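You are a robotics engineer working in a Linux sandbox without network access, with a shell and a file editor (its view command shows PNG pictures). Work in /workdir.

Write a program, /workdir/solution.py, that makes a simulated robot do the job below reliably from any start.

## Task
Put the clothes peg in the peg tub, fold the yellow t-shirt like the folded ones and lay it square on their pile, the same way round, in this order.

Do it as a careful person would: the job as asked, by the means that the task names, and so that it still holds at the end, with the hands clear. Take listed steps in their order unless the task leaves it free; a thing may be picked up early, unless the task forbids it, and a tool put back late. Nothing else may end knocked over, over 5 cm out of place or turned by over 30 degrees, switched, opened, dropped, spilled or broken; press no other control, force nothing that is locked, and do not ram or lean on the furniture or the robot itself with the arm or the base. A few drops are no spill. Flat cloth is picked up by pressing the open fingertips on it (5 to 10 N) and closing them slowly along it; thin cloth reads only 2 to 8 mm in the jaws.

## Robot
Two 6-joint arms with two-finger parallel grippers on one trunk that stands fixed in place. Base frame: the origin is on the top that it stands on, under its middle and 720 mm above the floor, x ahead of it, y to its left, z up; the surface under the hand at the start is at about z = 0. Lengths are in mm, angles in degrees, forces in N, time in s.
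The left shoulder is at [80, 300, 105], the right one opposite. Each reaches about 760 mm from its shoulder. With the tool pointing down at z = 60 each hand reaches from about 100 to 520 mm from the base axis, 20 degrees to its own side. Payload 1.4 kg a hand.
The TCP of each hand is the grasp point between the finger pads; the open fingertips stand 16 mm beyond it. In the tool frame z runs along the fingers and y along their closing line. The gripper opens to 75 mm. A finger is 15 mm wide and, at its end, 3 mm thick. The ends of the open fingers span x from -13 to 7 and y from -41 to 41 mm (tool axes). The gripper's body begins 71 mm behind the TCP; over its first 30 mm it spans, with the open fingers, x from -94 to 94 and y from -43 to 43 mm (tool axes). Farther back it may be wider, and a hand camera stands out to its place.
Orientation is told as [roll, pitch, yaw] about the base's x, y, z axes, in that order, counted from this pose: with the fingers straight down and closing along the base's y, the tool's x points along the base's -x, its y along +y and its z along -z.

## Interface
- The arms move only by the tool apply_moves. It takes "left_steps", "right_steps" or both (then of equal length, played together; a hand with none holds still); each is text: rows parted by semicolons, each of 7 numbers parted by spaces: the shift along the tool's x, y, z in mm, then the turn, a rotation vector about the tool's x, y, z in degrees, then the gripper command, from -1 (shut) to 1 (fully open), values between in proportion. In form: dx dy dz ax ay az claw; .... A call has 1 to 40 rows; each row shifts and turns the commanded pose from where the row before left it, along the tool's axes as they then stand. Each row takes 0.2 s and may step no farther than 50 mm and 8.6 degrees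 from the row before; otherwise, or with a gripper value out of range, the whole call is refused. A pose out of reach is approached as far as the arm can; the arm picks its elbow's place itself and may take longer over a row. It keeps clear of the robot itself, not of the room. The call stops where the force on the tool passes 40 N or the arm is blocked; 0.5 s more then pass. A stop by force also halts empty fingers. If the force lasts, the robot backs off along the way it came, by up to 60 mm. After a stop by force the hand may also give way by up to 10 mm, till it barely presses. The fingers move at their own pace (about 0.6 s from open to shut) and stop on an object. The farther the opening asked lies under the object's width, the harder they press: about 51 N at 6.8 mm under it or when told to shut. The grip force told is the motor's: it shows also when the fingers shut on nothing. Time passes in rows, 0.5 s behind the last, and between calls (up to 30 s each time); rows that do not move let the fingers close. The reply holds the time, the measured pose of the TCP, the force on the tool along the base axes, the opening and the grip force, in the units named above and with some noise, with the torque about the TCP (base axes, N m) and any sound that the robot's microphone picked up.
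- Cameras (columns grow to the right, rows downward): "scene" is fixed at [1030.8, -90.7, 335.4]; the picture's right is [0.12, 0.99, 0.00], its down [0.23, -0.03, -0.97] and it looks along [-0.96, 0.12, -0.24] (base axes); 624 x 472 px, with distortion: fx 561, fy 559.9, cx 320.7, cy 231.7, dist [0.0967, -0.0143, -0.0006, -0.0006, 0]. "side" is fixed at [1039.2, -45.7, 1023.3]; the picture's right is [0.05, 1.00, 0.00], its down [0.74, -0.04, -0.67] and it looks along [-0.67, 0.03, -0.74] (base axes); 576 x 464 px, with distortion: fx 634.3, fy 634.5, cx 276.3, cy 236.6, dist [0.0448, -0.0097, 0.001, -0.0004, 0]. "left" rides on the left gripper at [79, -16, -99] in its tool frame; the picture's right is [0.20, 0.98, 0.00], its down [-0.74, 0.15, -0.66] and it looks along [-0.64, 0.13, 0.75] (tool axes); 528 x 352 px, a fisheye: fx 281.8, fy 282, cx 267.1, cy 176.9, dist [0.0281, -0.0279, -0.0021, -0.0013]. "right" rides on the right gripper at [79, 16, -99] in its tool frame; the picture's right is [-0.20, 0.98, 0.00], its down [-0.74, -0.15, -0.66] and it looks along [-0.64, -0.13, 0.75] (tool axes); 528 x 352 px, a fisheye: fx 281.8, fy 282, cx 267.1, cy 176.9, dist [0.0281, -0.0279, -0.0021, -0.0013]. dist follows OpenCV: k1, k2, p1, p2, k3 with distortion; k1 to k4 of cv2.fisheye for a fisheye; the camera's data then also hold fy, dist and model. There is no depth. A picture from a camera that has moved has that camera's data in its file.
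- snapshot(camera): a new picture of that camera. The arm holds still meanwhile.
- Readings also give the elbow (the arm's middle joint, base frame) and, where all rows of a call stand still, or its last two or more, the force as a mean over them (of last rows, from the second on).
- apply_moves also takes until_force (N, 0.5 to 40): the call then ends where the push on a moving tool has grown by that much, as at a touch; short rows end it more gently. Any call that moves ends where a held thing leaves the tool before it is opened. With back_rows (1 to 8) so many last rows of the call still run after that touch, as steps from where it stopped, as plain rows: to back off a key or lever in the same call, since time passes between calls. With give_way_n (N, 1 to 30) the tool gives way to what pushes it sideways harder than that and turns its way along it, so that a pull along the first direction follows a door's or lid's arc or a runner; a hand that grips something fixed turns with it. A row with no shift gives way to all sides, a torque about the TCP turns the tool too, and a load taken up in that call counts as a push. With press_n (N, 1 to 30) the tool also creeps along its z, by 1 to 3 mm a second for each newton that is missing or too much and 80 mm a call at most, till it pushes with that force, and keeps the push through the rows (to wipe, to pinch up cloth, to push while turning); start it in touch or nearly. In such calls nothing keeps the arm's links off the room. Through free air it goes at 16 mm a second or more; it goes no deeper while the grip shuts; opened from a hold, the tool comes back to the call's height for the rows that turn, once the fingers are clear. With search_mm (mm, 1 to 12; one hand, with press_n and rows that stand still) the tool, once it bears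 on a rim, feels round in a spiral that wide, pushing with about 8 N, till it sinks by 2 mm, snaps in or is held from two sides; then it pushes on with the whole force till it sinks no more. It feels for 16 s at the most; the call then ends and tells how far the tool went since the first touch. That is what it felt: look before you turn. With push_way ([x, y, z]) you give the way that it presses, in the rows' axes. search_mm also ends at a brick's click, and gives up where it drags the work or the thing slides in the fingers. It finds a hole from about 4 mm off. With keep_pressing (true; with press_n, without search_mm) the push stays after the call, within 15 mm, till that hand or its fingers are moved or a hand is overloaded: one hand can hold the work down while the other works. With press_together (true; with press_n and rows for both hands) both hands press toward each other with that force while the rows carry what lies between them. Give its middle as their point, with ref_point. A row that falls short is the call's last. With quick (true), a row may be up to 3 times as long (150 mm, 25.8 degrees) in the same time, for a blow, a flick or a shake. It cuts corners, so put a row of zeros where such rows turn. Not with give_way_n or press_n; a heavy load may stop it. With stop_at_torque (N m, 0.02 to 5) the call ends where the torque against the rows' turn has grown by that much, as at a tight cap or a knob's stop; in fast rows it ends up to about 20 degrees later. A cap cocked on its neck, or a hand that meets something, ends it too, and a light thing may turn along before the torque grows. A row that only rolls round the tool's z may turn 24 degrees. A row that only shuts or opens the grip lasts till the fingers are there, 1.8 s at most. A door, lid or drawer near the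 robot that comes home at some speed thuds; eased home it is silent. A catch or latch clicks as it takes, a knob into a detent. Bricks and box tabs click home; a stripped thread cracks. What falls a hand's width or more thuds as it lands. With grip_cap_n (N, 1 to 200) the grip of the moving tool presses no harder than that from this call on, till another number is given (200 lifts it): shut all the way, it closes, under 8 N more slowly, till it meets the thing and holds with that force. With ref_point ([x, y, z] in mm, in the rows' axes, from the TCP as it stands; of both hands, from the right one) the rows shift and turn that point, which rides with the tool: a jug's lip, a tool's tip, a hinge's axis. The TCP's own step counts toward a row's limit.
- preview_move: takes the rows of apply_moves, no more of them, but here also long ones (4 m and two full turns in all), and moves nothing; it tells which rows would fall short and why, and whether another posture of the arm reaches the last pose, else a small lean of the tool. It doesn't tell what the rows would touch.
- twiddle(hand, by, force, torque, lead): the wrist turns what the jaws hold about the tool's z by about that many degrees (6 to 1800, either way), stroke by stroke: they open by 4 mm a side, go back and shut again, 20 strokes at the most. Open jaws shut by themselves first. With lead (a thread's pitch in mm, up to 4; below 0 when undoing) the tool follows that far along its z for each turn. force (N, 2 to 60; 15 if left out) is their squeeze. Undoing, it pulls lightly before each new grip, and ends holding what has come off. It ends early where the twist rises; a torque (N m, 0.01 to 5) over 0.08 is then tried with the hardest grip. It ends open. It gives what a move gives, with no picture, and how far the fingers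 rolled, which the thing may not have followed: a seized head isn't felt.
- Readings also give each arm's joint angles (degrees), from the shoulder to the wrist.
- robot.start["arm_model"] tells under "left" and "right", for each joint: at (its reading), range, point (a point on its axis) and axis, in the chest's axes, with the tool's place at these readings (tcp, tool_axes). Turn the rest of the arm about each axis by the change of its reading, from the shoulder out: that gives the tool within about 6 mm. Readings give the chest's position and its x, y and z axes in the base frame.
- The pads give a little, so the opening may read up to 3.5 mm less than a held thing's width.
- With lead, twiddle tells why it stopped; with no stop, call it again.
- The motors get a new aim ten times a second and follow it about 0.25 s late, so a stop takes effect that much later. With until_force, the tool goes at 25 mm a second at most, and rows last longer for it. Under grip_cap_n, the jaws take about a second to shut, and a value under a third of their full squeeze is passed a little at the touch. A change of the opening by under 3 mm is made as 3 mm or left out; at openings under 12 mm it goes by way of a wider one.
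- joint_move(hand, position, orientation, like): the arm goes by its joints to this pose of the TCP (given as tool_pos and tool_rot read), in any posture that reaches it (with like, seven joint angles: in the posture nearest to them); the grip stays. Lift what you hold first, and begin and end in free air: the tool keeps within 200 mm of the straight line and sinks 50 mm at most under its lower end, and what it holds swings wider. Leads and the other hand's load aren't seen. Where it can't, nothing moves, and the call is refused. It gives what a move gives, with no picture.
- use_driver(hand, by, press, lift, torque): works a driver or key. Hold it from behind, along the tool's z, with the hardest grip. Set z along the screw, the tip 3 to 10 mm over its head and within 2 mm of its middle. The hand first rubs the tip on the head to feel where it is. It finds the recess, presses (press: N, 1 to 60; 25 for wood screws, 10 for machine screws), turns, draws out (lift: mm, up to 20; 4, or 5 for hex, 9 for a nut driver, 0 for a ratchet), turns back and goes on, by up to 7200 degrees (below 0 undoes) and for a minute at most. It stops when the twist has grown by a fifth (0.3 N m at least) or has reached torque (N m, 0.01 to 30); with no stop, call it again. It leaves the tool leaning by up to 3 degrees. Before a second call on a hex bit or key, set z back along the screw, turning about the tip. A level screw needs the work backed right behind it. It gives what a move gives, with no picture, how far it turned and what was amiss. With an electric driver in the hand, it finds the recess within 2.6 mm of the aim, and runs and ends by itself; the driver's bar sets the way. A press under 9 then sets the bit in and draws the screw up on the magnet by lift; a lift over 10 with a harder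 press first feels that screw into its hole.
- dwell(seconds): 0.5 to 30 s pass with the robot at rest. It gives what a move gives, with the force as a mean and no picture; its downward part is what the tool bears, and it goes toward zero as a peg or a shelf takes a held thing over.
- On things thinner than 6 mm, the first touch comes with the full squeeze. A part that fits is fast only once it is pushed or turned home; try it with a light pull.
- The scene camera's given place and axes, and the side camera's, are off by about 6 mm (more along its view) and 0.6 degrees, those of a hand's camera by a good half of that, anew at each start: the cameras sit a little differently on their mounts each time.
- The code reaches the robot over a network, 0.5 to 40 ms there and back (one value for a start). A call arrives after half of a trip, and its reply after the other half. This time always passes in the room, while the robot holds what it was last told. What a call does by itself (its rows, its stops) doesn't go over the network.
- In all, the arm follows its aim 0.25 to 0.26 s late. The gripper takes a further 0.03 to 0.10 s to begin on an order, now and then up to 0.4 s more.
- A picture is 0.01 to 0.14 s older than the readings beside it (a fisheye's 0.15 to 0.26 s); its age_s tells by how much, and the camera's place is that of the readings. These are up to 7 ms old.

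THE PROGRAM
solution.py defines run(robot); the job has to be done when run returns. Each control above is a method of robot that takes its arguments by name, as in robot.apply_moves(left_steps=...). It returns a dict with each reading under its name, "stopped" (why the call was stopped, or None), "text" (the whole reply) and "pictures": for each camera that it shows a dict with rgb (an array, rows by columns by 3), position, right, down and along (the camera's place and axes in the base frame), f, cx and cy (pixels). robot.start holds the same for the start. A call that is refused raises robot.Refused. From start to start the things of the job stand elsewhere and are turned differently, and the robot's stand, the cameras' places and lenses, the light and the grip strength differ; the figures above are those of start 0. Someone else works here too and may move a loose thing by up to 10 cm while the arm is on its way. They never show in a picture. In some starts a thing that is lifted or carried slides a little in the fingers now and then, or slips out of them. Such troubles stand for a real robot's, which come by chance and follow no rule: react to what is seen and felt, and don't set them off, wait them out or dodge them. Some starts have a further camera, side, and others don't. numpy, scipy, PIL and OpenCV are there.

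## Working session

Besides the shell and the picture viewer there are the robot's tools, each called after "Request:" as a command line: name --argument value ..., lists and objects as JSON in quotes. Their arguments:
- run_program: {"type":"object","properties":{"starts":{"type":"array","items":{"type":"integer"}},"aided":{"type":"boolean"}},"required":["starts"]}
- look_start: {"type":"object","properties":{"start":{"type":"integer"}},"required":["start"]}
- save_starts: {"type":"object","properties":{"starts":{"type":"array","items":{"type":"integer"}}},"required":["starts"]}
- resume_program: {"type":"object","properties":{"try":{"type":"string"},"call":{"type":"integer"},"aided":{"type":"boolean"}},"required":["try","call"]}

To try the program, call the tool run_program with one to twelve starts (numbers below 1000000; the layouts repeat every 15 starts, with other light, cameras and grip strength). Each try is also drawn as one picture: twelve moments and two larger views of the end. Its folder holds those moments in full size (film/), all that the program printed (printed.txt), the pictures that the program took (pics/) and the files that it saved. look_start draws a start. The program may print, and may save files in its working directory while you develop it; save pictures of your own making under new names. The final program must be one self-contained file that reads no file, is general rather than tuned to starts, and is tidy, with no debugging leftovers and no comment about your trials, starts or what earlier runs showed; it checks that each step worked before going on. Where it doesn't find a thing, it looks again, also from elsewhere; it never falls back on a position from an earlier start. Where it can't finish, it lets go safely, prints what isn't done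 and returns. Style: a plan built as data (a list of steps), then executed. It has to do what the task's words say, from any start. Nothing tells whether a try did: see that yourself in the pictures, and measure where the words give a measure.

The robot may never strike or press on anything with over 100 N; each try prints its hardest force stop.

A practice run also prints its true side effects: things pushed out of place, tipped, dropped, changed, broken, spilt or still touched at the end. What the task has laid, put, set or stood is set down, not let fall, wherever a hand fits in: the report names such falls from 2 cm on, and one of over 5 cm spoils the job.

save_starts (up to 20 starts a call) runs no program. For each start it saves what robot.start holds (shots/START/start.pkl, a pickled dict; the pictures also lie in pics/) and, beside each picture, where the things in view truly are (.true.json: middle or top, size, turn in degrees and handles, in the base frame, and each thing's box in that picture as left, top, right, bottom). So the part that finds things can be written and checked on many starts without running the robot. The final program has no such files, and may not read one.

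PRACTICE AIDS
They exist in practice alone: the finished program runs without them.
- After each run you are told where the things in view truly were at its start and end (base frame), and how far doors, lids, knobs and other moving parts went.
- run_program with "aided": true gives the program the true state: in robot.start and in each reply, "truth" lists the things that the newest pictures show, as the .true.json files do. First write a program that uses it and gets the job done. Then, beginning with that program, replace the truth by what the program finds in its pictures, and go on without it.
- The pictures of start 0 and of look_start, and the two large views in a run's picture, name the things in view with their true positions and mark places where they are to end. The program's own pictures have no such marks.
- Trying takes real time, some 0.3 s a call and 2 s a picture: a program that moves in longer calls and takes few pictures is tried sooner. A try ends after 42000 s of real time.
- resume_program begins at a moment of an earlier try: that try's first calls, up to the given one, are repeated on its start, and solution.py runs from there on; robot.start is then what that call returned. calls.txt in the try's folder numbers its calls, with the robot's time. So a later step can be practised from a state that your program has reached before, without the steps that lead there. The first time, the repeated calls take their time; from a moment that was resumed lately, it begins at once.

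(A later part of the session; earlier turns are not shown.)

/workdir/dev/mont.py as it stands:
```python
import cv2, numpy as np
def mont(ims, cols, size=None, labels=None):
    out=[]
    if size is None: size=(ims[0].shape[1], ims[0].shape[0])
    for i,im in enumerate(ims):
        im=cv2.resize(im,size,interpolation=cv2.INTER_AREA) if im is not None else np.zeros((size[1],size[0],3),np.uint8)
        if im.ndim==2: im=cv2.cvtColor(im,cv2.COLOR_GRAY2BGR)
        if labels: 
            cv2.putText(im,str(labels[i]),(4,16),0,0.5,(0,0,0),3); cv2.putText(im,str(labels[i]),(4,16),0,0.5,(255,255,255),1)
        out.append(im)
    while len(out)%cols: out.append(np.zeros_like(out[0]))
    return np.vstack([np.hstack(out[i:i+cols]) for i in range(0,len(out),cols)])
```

Request:
run_program --starts '[15]' --aided true

```text
start 15: the program ran to its end; ended at 18 s after 22 calls; force stops 0; side effects: none; picture: runs/004_start15/film.png
truly, at the start (base frame, mm): clothes peg middle [438.0, -93.0, 9.0], turned 17.0 degrees; tub top [285.0, -222.0, 4.0], turned 76.0 degrees; yellow t-shirt middle [300.0, 235.0, 26.0], its own corners (two of the hem, then the upper outer ends) [[351.0, 266.0, 6.0], [332.0, 216.0, 2.0], [285.0, 267.0, 1.0], [324.0, 91.0, 7.0]], the middle of its top edge [266.0, 191.0, 2.0], 21% lying open; peg tub middle [285.0, -222.0, 25.0], turned 76.0 degrees; price sign middle [363.0, -535.0, 48.0], turned 90.0 degrees; coin plate middle [415.0, -535.0, 38.0], turned 90.0 degrees; parts block middle [383.0, -535.0, 24.0], turned 90.0 degrees; centre rod middle [310.0, -535.0, 70.0], turned 90.0 degrees; chute plate middle [475.0, -535.0, 35.0], turned 90.0 degrees; dosing wheel middle [213.0, -535.0, 21.0], turned 90.0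 degrees; folded yellow t-shirt middle [216.0, 572.0, 31.0], turned 102.0 degrees; folded yellow t-shirt middle [222.0, 584.0, 52.0], turned 101.0 degrees; folded yellow t-shirt middle [220.0, 579.0, 10.0], turned 99.0 degrees; coin box middle [392.0, -661.0, 51.0], turned 105.0 degrees; domed lid middle [248.0, -665.0, 24.0], turned 90.0 degrees
truly, at the end (base frame, mm): clothes peg middle [438.0, -93.0, 9.0], turned 17.0 degrees; tub top [285.0, -222.0, 4.0], turned 76.0 degrees; yellow t-shirt middle [300.0, 235.0, 26.0], its own corners (two of the hem, then the upper outer ends) [[351.0, 266.0, 6.0], [332.0, 216.0, 2.0], [285.0, 267.0, 1.0], [324.0, 91.0, 7.0]], the middle of its top edge [266.0, 191.0, 2.0], 21% lying open; peg tub middle [285.0, -222.0, 25.0], turned 76.0 degrees; price sign middle [363.0, -535.0, 48.0], turned 90.0 degrees; centre rod middle [310.0, -535.0, 70.0], turned 90.0 degrees; coin plate middle [415.0, -535.0, 38.0], turned 90.0 degrees; chute plate middle [475.0, -535.0, 35.0], turned 90.0 degrees; parts block middle [383.0, -535.0, 24.0], turned 90.0 degrees; dosing wheel middle [213.0, -535.0, 21.0], turned 90.0 degrees; coin box middle [392.0, -661.0, 51.0], turned 105.0 degrees
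6.0, 191.0, 2.0]}
[13 11s sim 10.4] snap left stop None
     l [432.5, 281.3, 12.9] [0.1, -14.2, -5.5] cmd [380. 270.  25.] F [-12.6, 2.6, 26.3] op 74.8 0.1
     r [400.0, -299.0, 248.5] [0.0, -29.4, 0.2] cmd [ 400. -300.  250.] F [-1.2, 0.3, -1.9] op 75.0 0.1
    T {'top_z': 80.0, 'own_corners': [[351.0, 266.0, 6.0], [332.0, 216.0, 2.0], [285.0, 267.0, 1.0], [324.0, 91.0, 7.0]], 'lies_open': 0.21, 'neck': [266.0, 191.0, 2.0]}
[14 13s sim 12.2] close stop None
     l [438.5, 278.2, 14.2] [0.0, -15.5, -5.4] cmd [380. 270.  25.] F [-7.4, 0.5, 24.0] op 0.0 38.1
     r [400.0, -299.0, 248.5] [0.0, -29.4, 0.2] cmd [ 400. -300.  250.] F [-0.5, 0.3, -1.7] op 75.0 0.1
    T {'top_z': 80.0, 'own_corners': [[351.0, 266.0, 6.0], [332.0, 216.0, 2.0], [285.0, 267.0, 1.0], [324.0, 91.0, 7.0]], 'lies_open': 0.21, 'neck': [266.0, 191.0, 2.0]}
[15 15s sim 14.7] lift stop None
     l [393.9, 214.3, 236.9] [8.0, -63.7, -23.1] cmd [400. 200. 300.] F [2.3, 2.0, -2.2] op 0.0 38.9
     r [399.9, -299.1, 248.7] [0.0, -29.5, 0.2] cmd [ 400. -300.  250.] F [-0.6, 0.2, -1.3] op 75.0 0.0
    T {'top_z': 80.0, 'own_corners': [[351.0, 266.0, 6.0], [332.0, 216.0, 2.0], [285.0, 267.0, 1.0], [324.0, 91.0, 7.0]], 'lies_open': 0.21, 'neck': [266.0, 191.0, 2.0]}
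[17 17s sim 14.7] snap side,scene stop None
     l [393.9, 214.3, 236.9] [8.0, -63.7, -23.1] cmd [400. 200. 300.] F [2.3, 2.0, -2.2] op 0.0 38.9
     r [399.9, -299.1, 248.7] [0.0, -29.5, 0.2] cmd [ 400. -300.  250.] F [-0.6, 0.2, -1.3] op 75.0 0.0
    T {'top_z': 80.0, 'own_corners': [[351.0, 266.0, 6.0], [332.0, 216.0, 2.0], [285.0, 267.0, 1.0], [324.0, 91.0, 7.0]], 'lies_open': 0.21, 'neck': [266.0, 191.0, 2.0]}
[18 18s sim 17.5] lift stop None
     l [357.9, 163.9, 493.7] [170.2, -56.3, 166.7] cmd [430. 150. 560.] F [0.6, 1.8, -1.2] op 0.0 39.3
     r [399.9, -298.9, 248.8] [0.0, -29.5, 0.2] cmd [ 400. -300.  250.] F [1.4, -0.1, 0.2] op 75.0 0.0
    T {'top_z': 80.0, 'own_corners': [[351.0, 266.0, 6.0], [332.0, 216.0, 2.0], [285.0, 267.0, 1.0], [324.0, 91.0, 7.0]], 'lies_open': 0.21, 'neck': [266.0, 191.0, 2.0]}
[21 20s sim 17.5] snap side,scene,left stop None
     l [357.9, 163.9, 493.7] [170.2, -56.3, 166.7] cmd [430. 150. 560.] F [0.6, 1.8, -1.2] op 0.0 39.3
     r [399.9, -298.9, 248.8] [0.0, -29.5, 0.2] cmd [ 400. -300.  250.] F [1.4, -0.1, 0.2] op 75.0 0.0
    T {'top_z': 80.0, 'own_corners': [[351.0, 266.0, 6.0], [332.0, 216.0, 2.0], [285.0, 267.0, 1.0], [324.0, 91.0, 7.0]], 'lies_open': 0.21, 'neck': [266.0, 191.0, 2.0]}
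```

```bash
cd /workdir; cat > dev/pv.py <<'E'
import sys,glob,os; sys.path.insert(0,'/workdir/dev')
from mont import *
# usage: pv.py run cols w patterns...
run=sorted(glob.glob(f'/workdir/runs/{sys.argv[1]}*'))[-1]
fs=[]
for p in sys.argv[4:]: fs+=sorted(glob.glob(f'{run}/{p}'))
fs=[f for f in fs if f.endswith(('.png','.jpg'))]
ims=[cv2.imread(f) for f in fs]; w=int(sys.argv[3]); 
h=int(max(i.shape[0]*w/i.shape[1] for i in ims))
out=[]
for i in ims:
    j=cv2.resize(i,(w,int(i.shape[0]*w/i.shape[1])),interpolation=cv2.INTER_AREA if w<i.shape[1] else cv2.INTER_CUBIC); o=np.zeros((h,w,3),np.uint8); o[:j.shape[0]]=j; out.append(o)
cv2.imwrite('/workdir/view/a.png',mont(out,int(sys.argv[2]),(w,h),[os.path.basename(f)[:-4] for f in fs]))
E
python3 dev/pv.py 004 3 528 'pics/0[01][1-9]*' 'pics/02*' 'pics/010*'; grep -A1 -E '^\[' runs/004*/printed.txt | cut -c1-150 | grep -v '^--'
```

```text
[0 0s sim 0.0] start stop None
     l [397.7, 296.2, 113.8] [-0.3, 1.0, 0.1] cmd [398. 296. 114.] F [0.2, 0.4, -0.5] op 75.0 0.1
[1 1s sim 1.6] up stop None
     l [399.5, 297.5, 247.6] [-0.1, -29.2, -0.2] cmd [400. 300. 250.] F [-1.7, 1.2, -3.4] op 75.0 0.0
[2 2s sim 2.3] zero stop None
     l [399.4, 298.4, 247.6] [-0.2, -29.2, -0.1] cmd [400. 300. 250.] F [0.3, -0.2, -0.5] op 75.0 0.1
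[3 2s sim 3.0] zero stop None
     l [399.4, 298.4, 247.6] [-0.2, -29.2, -0.1] cmd [400. 300. 250.] F [0.9, 0.7, 0.0] op 75.0 0.2
[4 3s sim 3.8] zero stop None
     l [399.4, 298.4, 247.7] [-0.2, -29.2, -0.1] cmd [400. 300. 250.] F [0.1, -1.6, -0.3] op 75.0 0.3
[5 4s sim 4.5] look stop None
     l [403.7, 296.4, 274.0] [-0.2, -24.7, -0.2] cmd [420. 280. 330.] F [-6.6, 0.6, -9.1] op 75.0 0.0
[6 5s sim 4.5] snap left stop None
     l [403.7, 296.4, 274.0] [-0.2, -24.7, -0.2] cmd [420. 280. 330.] F [-6.6, 0.6, -9.1] op 75.0 0.0
[7 6s sim 6.7] look pile stop None
     l [258.3, 532.1, 164.3] [-13.4, -34.1, 56.1] cmd [250. 520. 260.] F [1.1, 0.2, 1.5] op 75.0 0.1
[9 8s sim 6.7] snap left,side stop None
     l [258.3, 532.1, 164.3] [-13.4, -34.1, 56.1] cmd [250. 520. 260.] F [1.1, 0.2, 1.5] op 75.0 0.1
[10 9s sim 8.9] above stop None
     l [418.5, 282.0, 57.9] [1.1, -15.3, -5.6] cmd [380. 270. 120.] F [-6.6, 0.9, -2.5] op 75.0 0.1
[11 9s sim 8.9] snap left stop None
     l [418.5, 282.0, 57.9] [1.1, -15.3, -5.6] cmd [380. 270. 120.] F [-6.6, 0.9, -2.5] op 75.0 0.1
[12 10s sim 10.4] down stop None
     l [432.5, 281.3, 12.9] [0.1, -14.2, -5.5] cmd [380. 270.  25.] F [-12.6, 2.6, 26.3] op 74.8 0.1
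[13 11s sim 10.4] snap left stop None
     l [432.5, 281.3, 12.9] [0.1, -14.2, -5.5] cmd [380. 270.  25.] F [-12.6, 2.6, 26.3] op 74.8 0.1
[14 13s sim 12.2] close stop None
     l [438.5, 278.2, 14.2] [0.0, -15.5, -5.4] cmd [380. 270.  25.] F [-7.4, 0.5, 24.0] op 0.0 38.1
[15 15s sim 14.7] lift stop None
     l [393.9, 214.3, 236.9] [8.0, -63.7, -23.1] cmd [400. 200. 300.] F [2.3, 2.0, -2.2] op 0.0 38.9
[17 17s sim 14.7] snap side,scene stop None
     l [393.9, 214.3, 236.9] [8.0, -63.7, -23.1] cmd [400. 200. 300.] F [2.3, 2.0, -2.2] op 0.0 38.9
[18 18s sim 17.5] lift stop None
     l [357.9, 163.9, 493.7] [170.2, -56.3, 166.7] cmd [430. 150. 560.] F [0.6, 1.8, -1.2] op 0.0 39.3
[21 20s sim 17.5] snap side,scene,left stop None
     l [357.9, 163.9, 493.7] [170.2, -56.3, 166.7] cmd [430. 150. 560.] F [0.6, 1.8, -1.2] op 0.0 39.3
```

View /workdir/view/a.png

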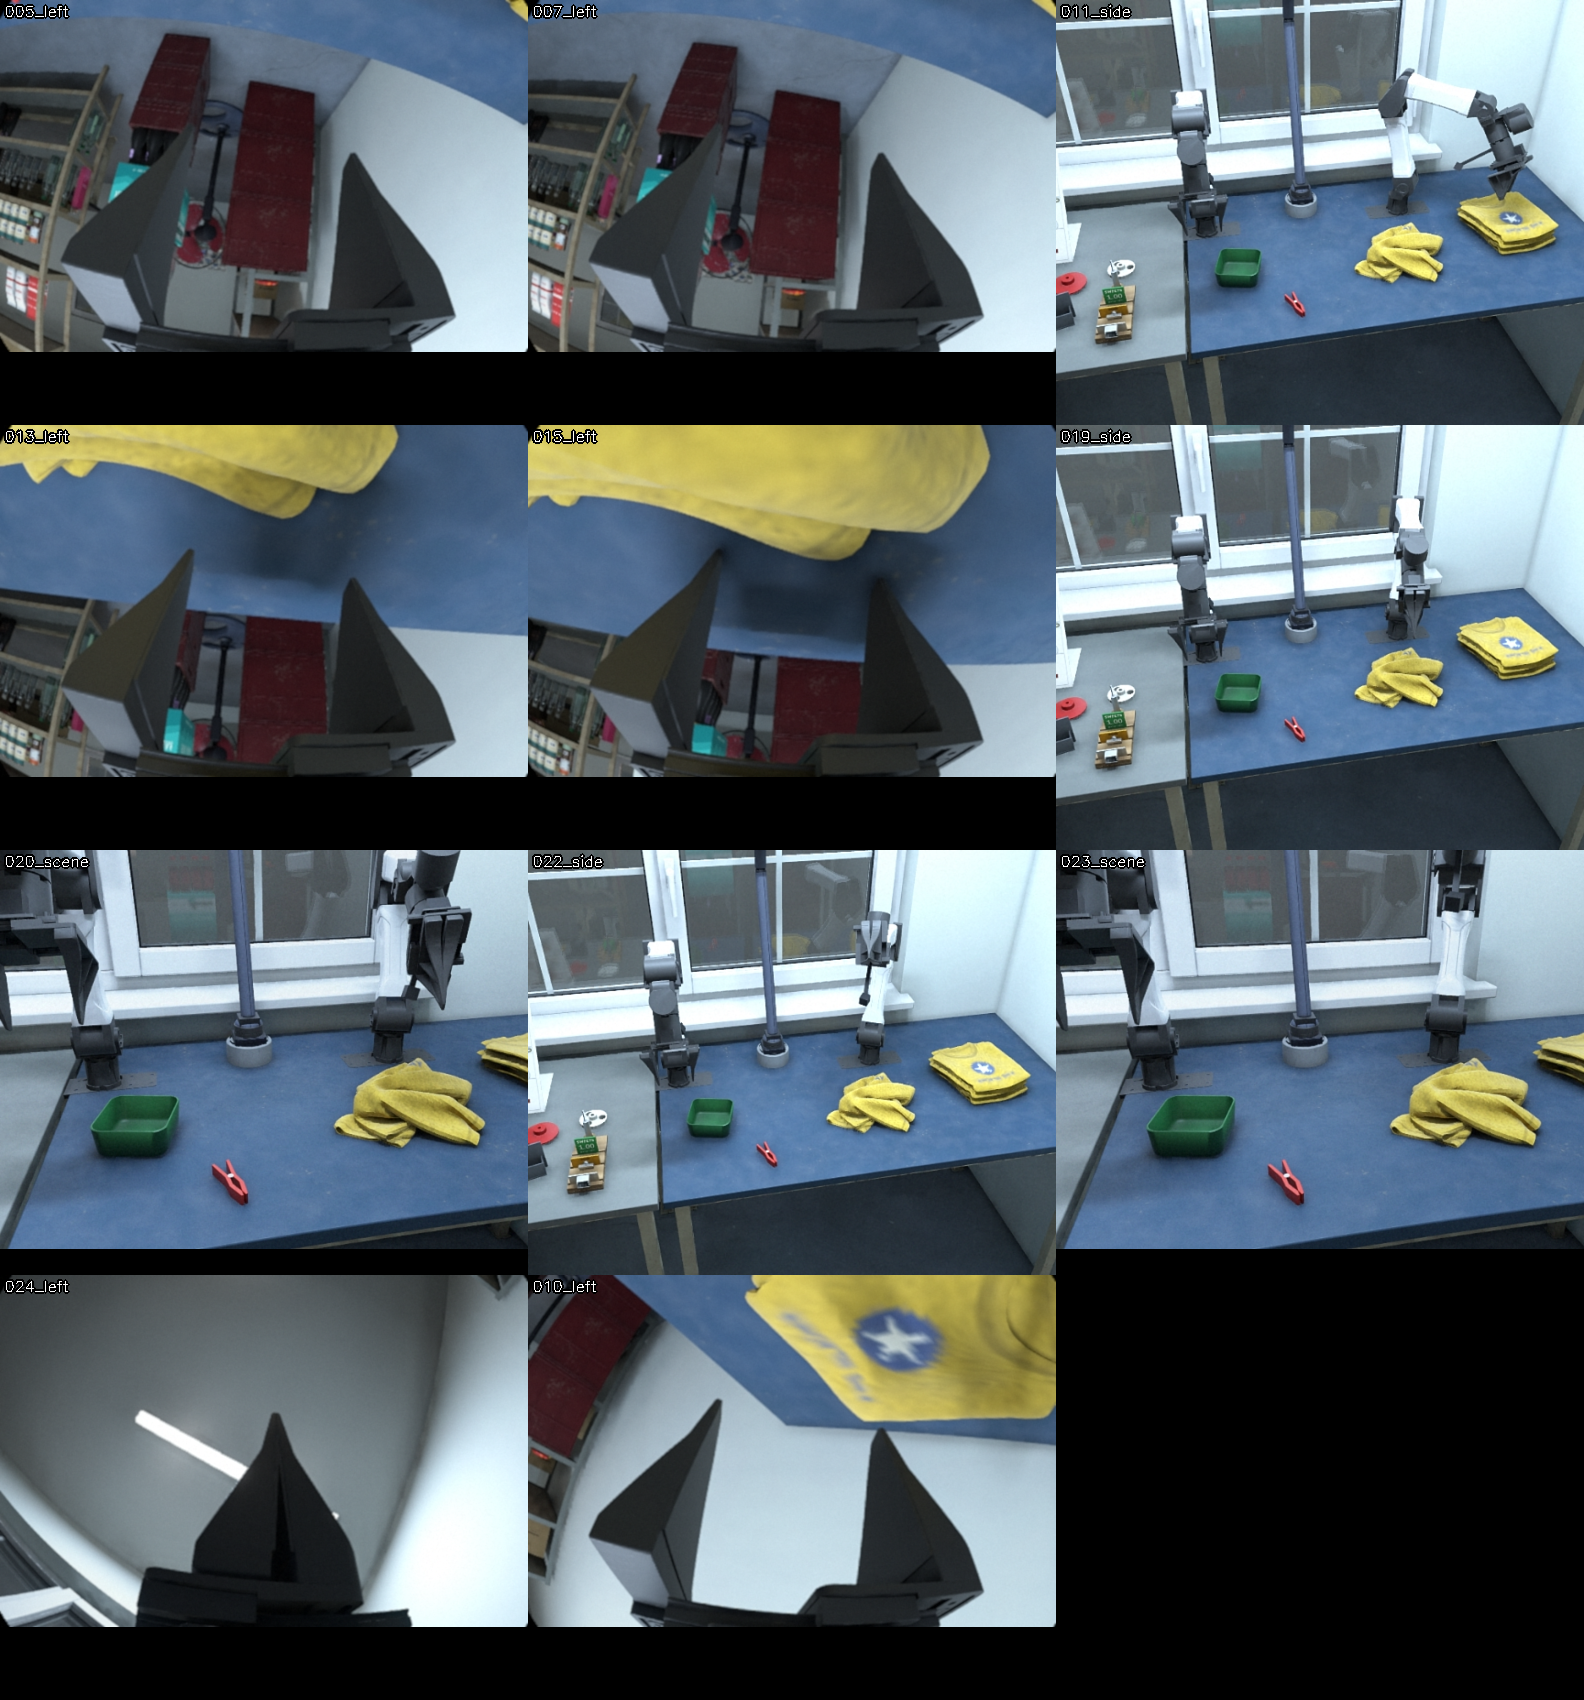

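```bash
cd /workdir; cat > dev/lib0.py <<'E'
import time, pickle
import numpy as np, cv2
from scipy.spatial.transform import Rotation as Rot
R0=np.diag([-1.,1,-1])
def rot(rpy): return Rot.from_euler('xyz',rpy,degrees=True).as_matrix()@R0
def rpy(R): return Rot.from_matrix(R@R0).as_euler('xyz',degrees=True)
def Rz(a): return Rot.from_euler('z',a,degrees=True).as_matrix()
BASE={'left':np.array([60.,300]),'right':np.array([60.,-300])}
def azim(h,p):
    d=np.array(p[:2])-BASE[h]; return np.degrees(np.arctan2(d[1],d[0]))
def aim(h,p,tilt=0,roll=0,side=0):
    return Rz(azim(h,p))@rot([side,-tilt,0])@Rz(roll)
def rodr(a,t):
    K=np.array([[0,-a[2],a[1]],[a[2],0,-a[0]],[-a[1],a[0],0]])
    return np.eye(3)+np.sin(t)*K+(1-np.cos(t))*K@K
class Kin:
    def __init__(s,m,chest=(0,0,105.)):
        i=[0,1,3,4,5,6]
        s.at=np.array(m['at'])[i]; s.rng=np.array(m['range'])[i]; s.pt=np.array(m['point'])[i]+chest; s.ax=np.array(m['axis'])[i]
        s.ax/=np.linalg.norm(s.ax,axis=1)[:,None]
        s.tcp=np.array(m['tcp'])+chest; s.R=np.array(m['tool_axes']).T
    def fk(s,q,jac=False):
        R=np.eye(3); t=np.zeros(3); P=[];A=[]
        for k in range(6):
            P.append(R@s.pt[k]+t); A.append(R@s.ax[k])
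            r=rodr(s.ax[k],np.radians(q[k]-s.at[k]))
            t=R@(s.pt[k]-r@s.pt[k])+t; R=R@r
        p=R@s.tcp+t; Rt=R@s.R
        if not jac: return p,Rt
        P=np.array(P);A=np.array(A)
        return p,Rt,np.vstack([np.cross(A,p-P).T,A.T*200]),P
    def ik(s,p,R,q=None,n=60):
        q=s.at.copy() if q is None else np.array(q,float)
        for _ in range(n):
            a,b,J,_P=s.fk(q,True)
            e=np.r_[p-a,200*Rot.from_matrix(R@b.T).as_rotvec()]
            if np.linalg.norm(e)<.3: break
            d=np.degrees(np.linalg.solve(J.T@J+100*np.eye(6),J.T@e))
            d*=min(1,20/np.abs(d).max())
            q=np.clip(q+d,s.rng[:,0],s.rng[:,1])
        return q,np.linalg.norm(e)
class Bot:
    def __init__(s,robot):
        s.r=robot; s.last=robot.start; s.t0=time.time(); s.n=0
        s.cmd={h:s.pose(h) for h in('left','right')}
        s.g={h:(1. if s.last[h+'_finger_force']<5 else -1.) for h in('left','right')}
        am=robot.start.get('arm_model') or pickle.load(open('/workdir/shots/0/start.pkl','rb'))['arm_model']
        s.kin={h:Kin(am[h]) for h in s.cmd}
    def q(s,h): return np.array(s.last[h+'_joint angles'])[[0,1,3,4,5,6]]
    def pose(s,h): return np.array(s.last[h+'_tool_pos']),rot(s.last[h+'_tool_rot'])
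    def log(s,tag='',hands=('left','right')):
        L=s.last
        print(f"[{s.n} {time.time()-s.t0:.0f}s sim {L['clock']}] {tag}",'stop',L['stopped'] or '', [l for l in L['text'].split('\n') if not l.startswith(('left','right','chest','clock'))])
        for h in hands:
            print('    ',h[0],L[h+'_tool_pos'],L[h+'_tool_rot'],'cmd',np.round(s.cmd[h][0]),'F',L[h+'_ft_force'],'op',L[h+'_opening'],L[h+'_finger_force'])
        t=s.shirt()
        if t: print('    T',t['own_corners'],t['neck'],t['lies_open'],t['top_z'])
    def shirt(s):
        for t in s.last.get('truth',[]) or []:
            if t['name']=='yellow t-shirt': return t
    def go(s,tag='',speed=40,tail=0,**kw):
        ways={h:kw.pop(h) for h in('left','right') if h in kw}
        rows={h:[] for h in ways}; q={h:s.q(h) for h in ways}
        for i in range(len(next(iter(ways.values())))):
            n=1
            for h in ways:
                p,R,g=ways[h][i]; a,A=s.cmd[h]
                p=a if p is None else np.array(p,float); R=A if R is None else R
                n=max(n,np.linalg.norm(p-a)/speed,np.degrees(Rot.from_matrix(A.T@R).magnitude())/(25 if kw.get('quick') else 8))
            n=int(np.ceil(n))
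            for h in ways:
                p,R,g=ways[h][i]; a,A=s.cmd[h]
                p=a if p is None else np.array(p,float); R=A if R is None else R
                if g is not None: s.g[h]=g
                rv=Rot.from_matrix(A.T@R).as_rotvec()/n; C=A
                for k in range(n):
                    rows[h].append([*(C.T@(p-a)/n),*np.degrees(rv),s.g[h]]); C=C@Rot.from_rotvec(rv).as_matrix()
                    q[h],e=s.kin[h].ik(a+(p-a)*(k+1)/n,C,q[h])
                    if e>2: print('  !! unreachable',tag,h,i,k,np.round(q[h]),round(e))
                s.cmd[h]=(p,R)
        for h in ways: rows[h]+=[[0]*6+[s.g[h]]]*tail
        N=len(next(iter(rows.values())))
        for k in range(0,N,40):
            a={h+'_steps':'; '.join(' '.join(f'{v:.3f}' for v in r) for r in rows[h][k:k+40]) for h in ways}
            s.last=s.r.apply_moves(**a,**kw); s.n+=1
            if s.last['stopped']: break
        s.log(tag,list(ways))
        for h in ways:
            if s.last['stopped'] or 'press_n' in kw or np.linalg.norm(s.pose(h)[0]-s.cmd[h][0])>15: s.cmd[h]=s.pose(h)
        return s.last
    def snap(s,*cams):
        out=[]
        for c in cams:
            r=s.r.snapshot(camera=c); s.n+=1; out.append(r['pictures'][c]); s.last={**s.last,'truth':r.get('truth')}
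        print(f'[{s.n} {time.time()-s.t0:.0f}s] snap',cams)
        return out
E
cat > dev/e1.py <<'E'
def run(robot):
    b=Bot(robot); b.log('start')
    p=(380,250,120)
    b.go('above',left=[(p,aim('left',p,0),1)],right=[((330,-300,250),aim('right',(400,-300),40),1)])
    b.go('down',left=[((380,250,25),None,1)],speed=20,tail=2)
    b.snap('left')
    b.go('close',left=[(None,None,-1)],tail=3)
    p=(400,200,300)
    b.go('lift',left=[((380,250,120),aim('left',p,10),-1),(p,aim('left',p,55),-1)],tail=2)
    b.snap('side','scene')
    p=(430,150,560)
    b.go('lift',left=[(p,aim('left',p,115),-1)],tail=5)
    b.snap('side','scene','left')
E
cat dev/lib0.py dev/e1.py > solution.py
```

```text
(no output)
```

Request:
run_program --starts '[15]' --aided true

```text
start 15: the program ran to its end; ended at 16 s after 11 calls; force stops 0; side effects: st tee is still touched; picture: runs/005_start15/film.png
truly, at the start (base frame, mm): clothes peg middle [438.0, -93.0, 9.0], turned 17.0 degrees; tub top [285.0, -222.0, 4.0], turned 76.0 degrees; yellow t-shirt middle [300.0, 235.0, 26.0], its own corners (two of the hem, then the upper outer ends) [[351.0, 266.0, 6.0], [332.0, 216.0, 2.0], [285.0, 267.0, 1.0], [324.0, 91.0, 7.0]], the middle of its top edge [266.0, 191.0, 2.0], 21% lying open; peg tub middle [285.0, -222.0, 25.0], turned 76.0 degrees; price sign middle [363.0, -535.0, 48.0], turned 90.0 degrees; coin plate middle [415.0, -535.0, 38.0], turned 90.0 degrees; parts block middle [383.0, -535.0, 24.0], turned 90.0 degrees; centre rod middle [310.0, -535.0, 70.0], turned 90.0 degrees; chute plate middle [475.0, -535.0, 35.0], turned 90.0 degrees; dosing wheel middle [213.0, -535.0, 21.0], turned 90.0 degrees; folded yellow t-shirt middle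 [216.0, 572.0, 31.0], turned 102.0 degrees; folded yellow t-shirt middle [222.0, 584.0, 52.0], turned 101.0 degrees; folded yellow t-shirt middle [220.0, 579.0, 10.0], turned 99.0 degrees; coin box middle [392.0, -661.0, 51.0], turned 105.0 degrees; domed lid middle [248.0, -665.0, 24.0], turned 90.0 degrees
truly, at the end (base frame, mm): clothes peg middle [438.0, -93.0, 9.0], turned 17.0 degrees; tub top [285.0, -222.0, 4.0], turned 76.0 degrees; yellow t-shirt middle [453.0, 133.0, 317.0], its own corners (two of the hem, then the upper outer ends) [[501.0, 144.0, 504.0], [526.0, 155.0, 366.0], [478.0, 175.0, 110.0], [538.0, 153.0, 191.0]], the middle of its top edge [437.0, 99.0, 139.0], 9% lying open; peg tub middle [285.0, -222.0, 25.0], turned 76.0 degrees; centre rod middle [310.0, -535.0, 70.0], turned 90.0 degrees; price sign middle [363.0, -535.0, 48.0], turned 90.0 degrees; coin plate middle [415.0, -535.0, 38.0], turned 90.0 degrees; parts block middle [383.0, -535.0, 24.0], turned 90.0 degrees; chute plate middle [475.0, -535.0, 35.0], turned 90.0 degrees; dosing wheel middle [213.0, -535.0, 21.0], turned 90.0 degrees; coin box middle [392.0, -661.0, 51.0], turned 105.0 degrees; domed lid middle [248.0, -665.0, 24.0], turned 90.0 degrees
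[0 0s sim 0.0] start stop  []
     l [397.7, 296.2, 113.8] [-0.3, 1.0, 0.1] cmd [398. 296. 114.] F [0.2, 0.4, -0.5] op 75.0 0.1
     r [395.9, -296.6, 121.4] [0.3, 2.3, 0.1] cmd [ 396. -297.  121.] F [-0.7, -0.3, 0.2] op 75.0 0.0
    T [[351.0, 266.0, 6.0], [332.0, 216.0, 2.0], [285.0, 267.0, 1.0], [324.0, 91.0, 7.0]] [266.0, 191.0, 2.0] 0.21 80.0
[1 1s sim 1.9] above stop  []
     l [379.6, 249.2, 120.0] [-0.2, 0.5, -8.9] cmd [380. 250. 120.] F [7.0, -0.3, 2.2] op 75.0 0.0
     r [330.1, -298.7, 251.6] [-0.1, -40.0, 0.1] cmd [ 330. -300.  250.] F [0.4, 1.1, -0.4] op 75.0 0.1
    T [[351.0, 266.0, 6.0], [332.0, 216.0, 2.0], [285.0, 267.0, 1.0], [324.0, 91.0, 7.0]] [266.0, 191.0, 2.0] 0.21 80.0
[2 12s sim 3.8] down stop  []
     l [379.0, 249.5, 29.8] [-0.1, -0.3, -8.8] cmd [380. 250.  25.] F [1.1, 0.7, 1.4] op 75.0 0.1
    T [[351.0, 266.0, 5.0], [336.0, 218.0, 1.0], [285.0, 267.0, 1.0], [326.0, 91.0, 7.0]] [266.0, 191.0, 2.0] 0.2 81.0
[3 13s] snap ('left',)
[4 68s sim 10.0] close stop  []
     l [378.8, 249.4, 27.5] [-0.1, -0.2, -8.9] cmd [380. 250.  25.] F [-0.1, 0.3, 0.7] op 6.4 9.1
    T [[349.0, 263.0, 5.0], [336.0, 218.0, 1.0], [285.0, 267.0, 1.0], [326.0, 91.0, 7.0]] [266.0, 191.0, 2.0] 0.19 80.0
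[5 93s sim 12.7] lift stop  []
     l [402.7, 198.1, 292.8] [-0.2, -53.6, -16.6] cmd [400. 200. 300.] F [0.1, 0.8, -1.2] op 6.2 9.3
    T [[432.0, 200.0, 225.0], [472.0, 211.0, 112.0], [289.0, 265.0, 1.0], [346.0, 87.0, 3.0]] [267.0, 189.0, 2.0] 0.19 299.0
[7 95s] snap ('side', 'scene')
[8 122s sim 15.9] lift stop  []
     l [436.2, 149.4, 553.3] [-179.6, -66.8, 157.9] cmd [430. 150. 560.] F [-0.3, 1.2, -2.0] op 6.2 8.9
    T [[500.0, 145.0, 504.0], [524.0, 157.0, 365.0], [469.0, 180.0, 110.0], [533.0, 155.0, 190.0]] [431.0, 102.0, 139.0] 0.09 585.0
[11 125s] snap ('side', 'scene', 'left')
```

```bash
cd /workdir; python3 dev/pv.py 005 3 600 'pics/00[1-9]*' 'pics/01*'; cat runs/005*/printed.txt | cut -c1-200
```

```text
[0 0s sim 0.0] start stop  []
     l [397.7, 296.2, 113.8] [-0.3, 1.0, 0.1] cmd [398. 296. 114.] F [0.2, 0.4, -0.5] op 75.0 0.1
     r [395.9, -296.6, 121.4] [0.3, 2.3, 0.1] cmd [ 396. -297.  121.] F [-0.7, -0.3, 0.2] op 75.0 0.0
    T [[351.0, 266.0, 6.0], [332.0, 216.0, 2.0], [285.0, 267.0, 1.0], [324.0, 91.0, 7.0]] [266.0, 191.0, 2.0] 0.21 80.0
[1 1s sim 1.9] above stop  []
     l [379.6, 249.2, 120.0] [-0.2, 0.5, -8.9] cmd [380. 250. 120.] F [7.0, -0.3, 2.2] op 75.0 0.0
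     r [330.1, -298.7, 251.6] [-0.1, -40.0, 0.1] cmd [ 330. -300.  250.] F [0.4, 1.1, -0.4] op 75.0 0.1
    T [[351.0, 266.0, 6.0], [332.0, 216.0, 2.0], [285.0, 267.0, 1.0], [324.0, 91.0, 7.0]] [266.0, 191.0, 2.0] 0.21 80.0
[2 12s sim 3.8] down stop  []
     l [379.0, 249.5, 29.8] [-0.1, -0.3, -8.8] cmd [380. 250.  25.] F [1.1, 0.7, 1.4] op 75.0 0.1
    T [[351.0, 266.0, 5.0], [336.0, 218.0, 1.0], [285.0, 267.0, 1.0], [326.0, 91.0, 7.0]] [266.0, 191.0, 2.0] 0.2 81.0
[3 13s] snap ('left',)
[4 68s sim 10.0] close stop  []
     l [378.8, 249.4, 27.5] [-0.1, -0.2, -8.9] cmd [380. 250.  25.] F [-0.1, 0.3, 0.7] op 6.4 9.1
    T [[349.0, 263.0, 5.0], [336.0, 218.0, 1.0], [285.0, 267.0, 1.0], [326.0, 91.0, 7.0]] [266.0, 191.0, 2.0] 0.19 80.0
[5 93s sim 12.7] lift stop  []
     l [402.7, 198.1, 292.8] [-0.2, -53.6, -16.6] cmd [400. 200. 300.] F [0.1, 0.8, -1.2] op 6.2 9.3
    T [[432.0, 200.0, 225.0], [472.0, 211.0, 112.0], [289.0, 265.0, 1.0], [346.0, 87.0, 3.0]] [267.0, 189.0, 2.0] 0.19 299.0
[7 95s] snap ('side', 'scene')
[8 122s sim 15.9] lift stop  []
     l [436.2, 149.4, 553.3] [-179.6, -66.8, 157.9] cmd [430. 150. 560.] F [-0.3, 1.2, -2.0] op 6.2 8.9
    T [[500.0, 145.0, 504.0], [524.0, 157.0, 365.0], [469.0, 180.0, 110.0], [533.0, 155.0, 190.0]] [431.0, 102.0, 139.0] 0.09 585.0
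[11 125s] snap ('side', 'scene', 'left')
```

View /workdir/view/a.png

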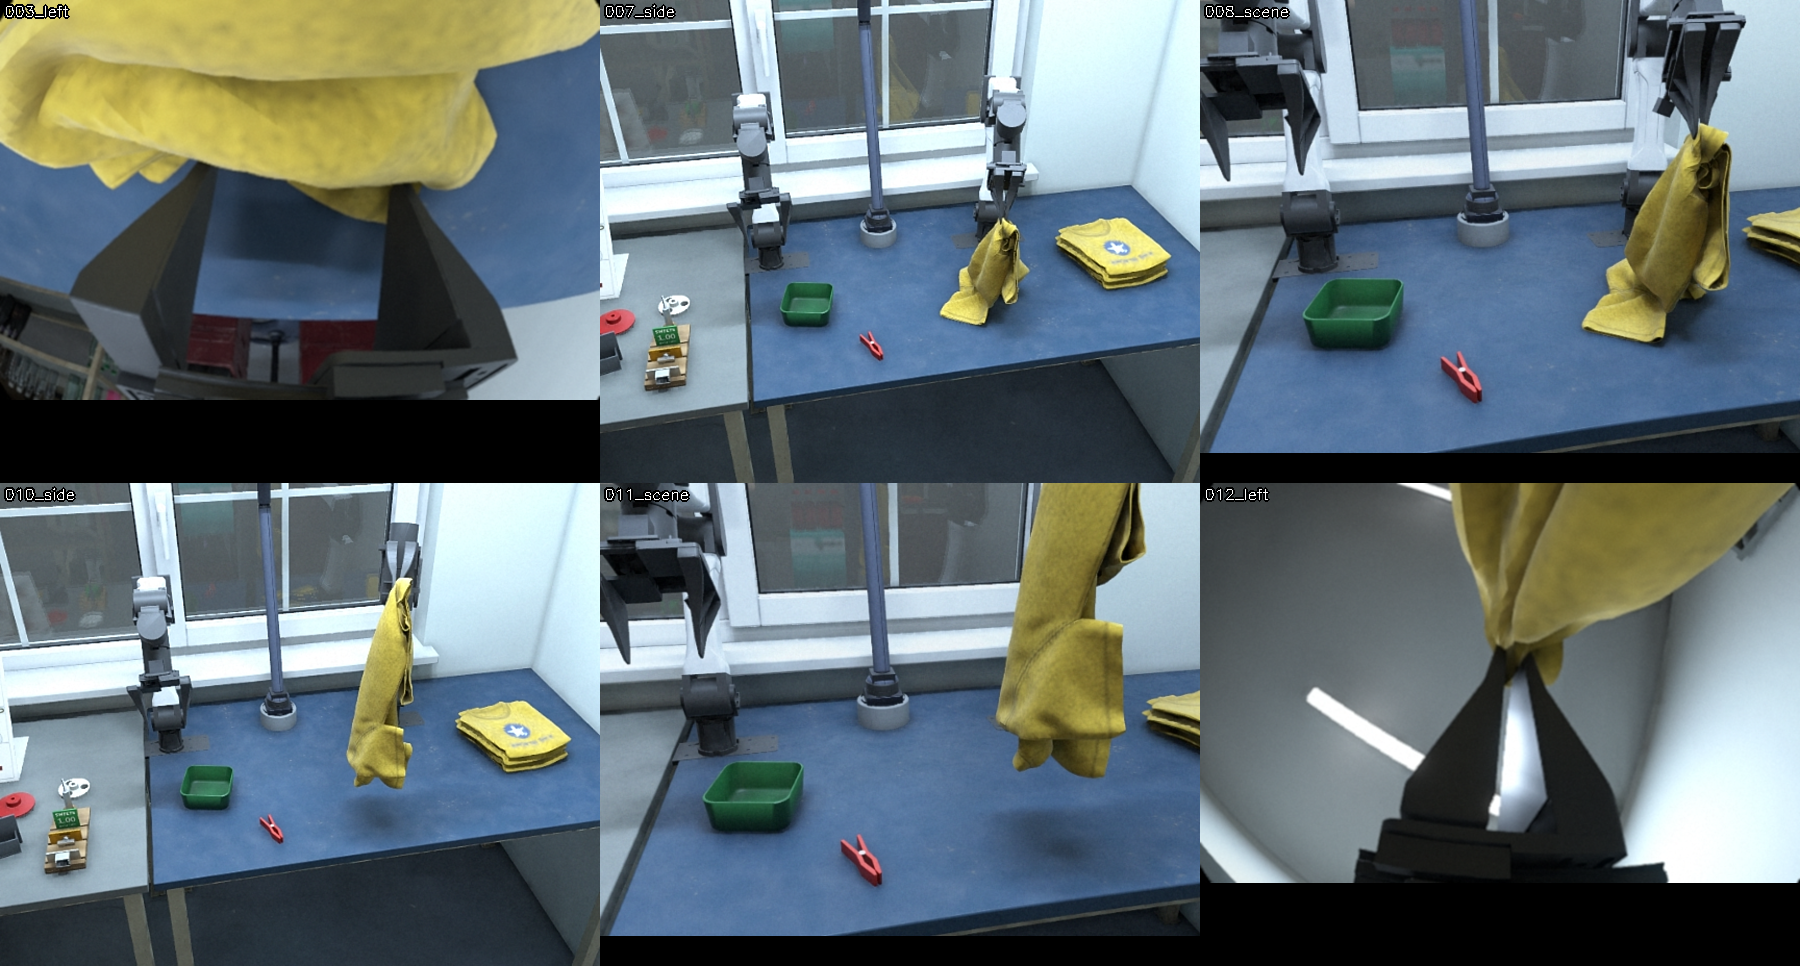

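```bash
cd /workdir; cat > dev/cam.py <<'E'
import numpy as np, cv2, json, pickle
def load(path):
    c=json.load(open(path+'.json')); c={k:(np.array(v) if isinstance(v,list) else v) for k,v in c.items()}
    c['rgb']=cv2.imread(path+'.png')[...,::-1].copy(); return c
def project(c,P):
    d=(np.asarray(P,float)-c['position'])@np.array([c['right'],c['down'],c['along']]).T
    k=c['dist']
    if c['model']=='fisheye':
        r=np.hypot(d[...,0],d[...,1])+1e-9; t=np.arctan2(r,d[...,2]); t2=t*t
        s=t*(1+t2*(k[0]+t2*(k[1]+t2*(k[2]+t2*k[3]))))/r
        x,y=d[...,0]*s,d[...,1]*s; ok=t<1.25
    else:
        z=np.maximum(d[...,2],1e-6); a,b=d[...,0]/z,d[...,1]/z; r2=a*a+b*b
        s=1+r2*(k[0]+r2*(k[1]+r2*k[4]))
        x=a*s+2*k[2]*a*b+k[3]*(r2+2*a*a); y=b*s+k[2]*(r2+2*b*b)+2*k[3]*a*b; ok=(d[...,2]>0)&(r2<1.2)
    uv=np.stack([x*c['f']+c['cx'],y*c['fy']+c['cy']],-1); uv[~ok]=-1e3
    return uv
def ortho(c,x=(-150,650),y=(-650,950),res=2.,z=0):
    X,Y=np.meshgrid(np.arange(x[0],x[1],res),np.arange(y[0],y[1],res),indexing='ij')
    uv=project(c,np.stack([X,Y,np.full_like(X,z)],-1)).astype(np.float32)
    return cv2.remap(c['rgb'],uv[...,0],uv[...,1],cv2.INTER_LINEAR)
E
python3 - <<'E'
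import sys; sys.path.insert(0,'dev')
from mont import *; from cam import *
ims=[]
for s in range(15):
    best=None
    for k in (s,s+15):
        try: c=load(f'shots/{k}/pics/000_side')
        except: continue
        o=ortho(c,res=3.)
        if best is None or (o.sum(2)>0).sum()>(best.sum(2)>0).sum(): best=o
    o=best[...,::-1].copy()
    for x in (0,500): cv2.line(o,(0,(x+150)//3),(600,(x+150)//3),(0,0,255),1)
    for y in (-300,0,300): cv2.line(o,((y+650)//3,0),((y+650)//3,600),(0,0,255),1)
    ims.append(o)
cv2.imwrite('view/a.png',mont(ims,3,labels=list(range(15))))
E
```

```text
(no output)
```

View /workdir/view/a.png

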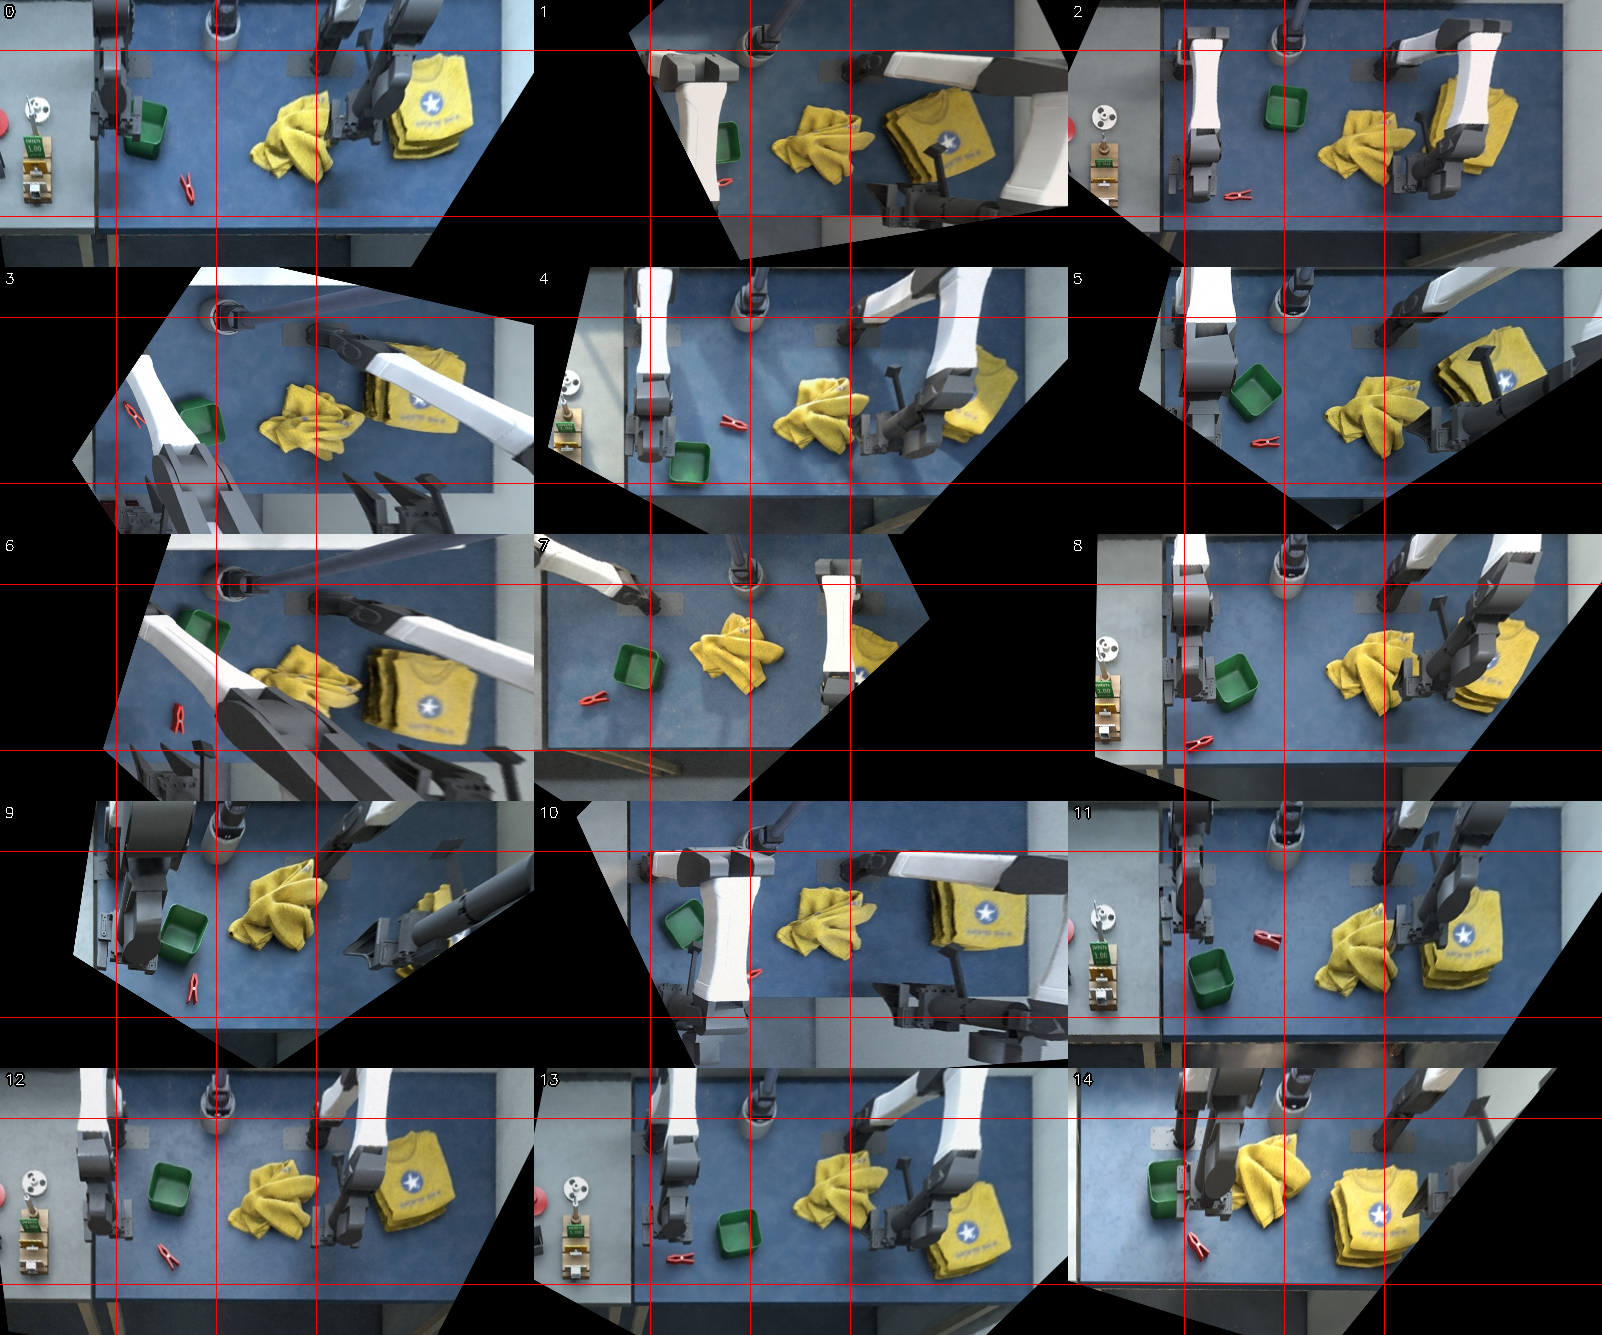

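```bash
cd /workdir; python3 - <<'E'
import re
s=open('dev/lib0.py').read()
import pickle
am=pickle.load(open('shots/0/start.pkl','rb'))['arm_model']
s=s.replace("pickle.load(open('/workdir/shots/0/start.pkl','rb'))['arm_model']","AM")
s=s.replace("class Bot:","AM="+repr(am)+"\nclass Bot:")
open('dev/lib0.py','w').write(s)
E
cat > dev/e2.py <<'E'
def airgrab(b,h,idx,tilt=90,roll=0,deep=15):
    c=np.array(b.shirt()['own_corners'][idx])+[0,0,10]
    R=aim(h,c,tilt,roll)
    b.go('pre',**{h:[(c-R[:,2]*110,R,1)]},tail=1)
    b.snap(h,'scene')
    c=np.array(b.shirt()['own_corners'][idx])+[0,0,10]
    b.go('in',**{h:[(c+R[:,2]*deep,R,1)]},speed=30,tail=1)
    b.snap(h)
    b.go('close',**{h:[(None,None,-1)]})
def run(robot):
    b=Bot(robot); b.log('start')
    p=(380,60,560); q=(200,-230,330)
    b.go('centre',left=[(p,aim('left',p,112),-1)],right=[(q,aim('right',(400,0),85),1)],tail=3)
    b.snap('side','scene','right')
    airgrab(b,'right',1)
    b.go('release',left=[(None,None,1)])
    p=(270,250,450); q=(400,-20,560)
    b.go('swap',left=[(p,aim('left',p,100),1),((200,230,300),aim('left',(400,0),85),1)],right=[(None,None,-1),(q,aim('right',q,112),-1)],tail=5)
    b.snap('side','scene','left')
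    airgrab(b,'left',0,tilt=80)
    p=(480,270,520); q=(480,-40,520)
    b.go('spread',left=[(p,aim('left',p,105),-1)],right=[(q,aim('right',q,110),-1)],tail=4)
    b.snap('side','scene')
E
cat dev/lib0.py dev/e2.py > solution.py
```

```text
(no output)
```

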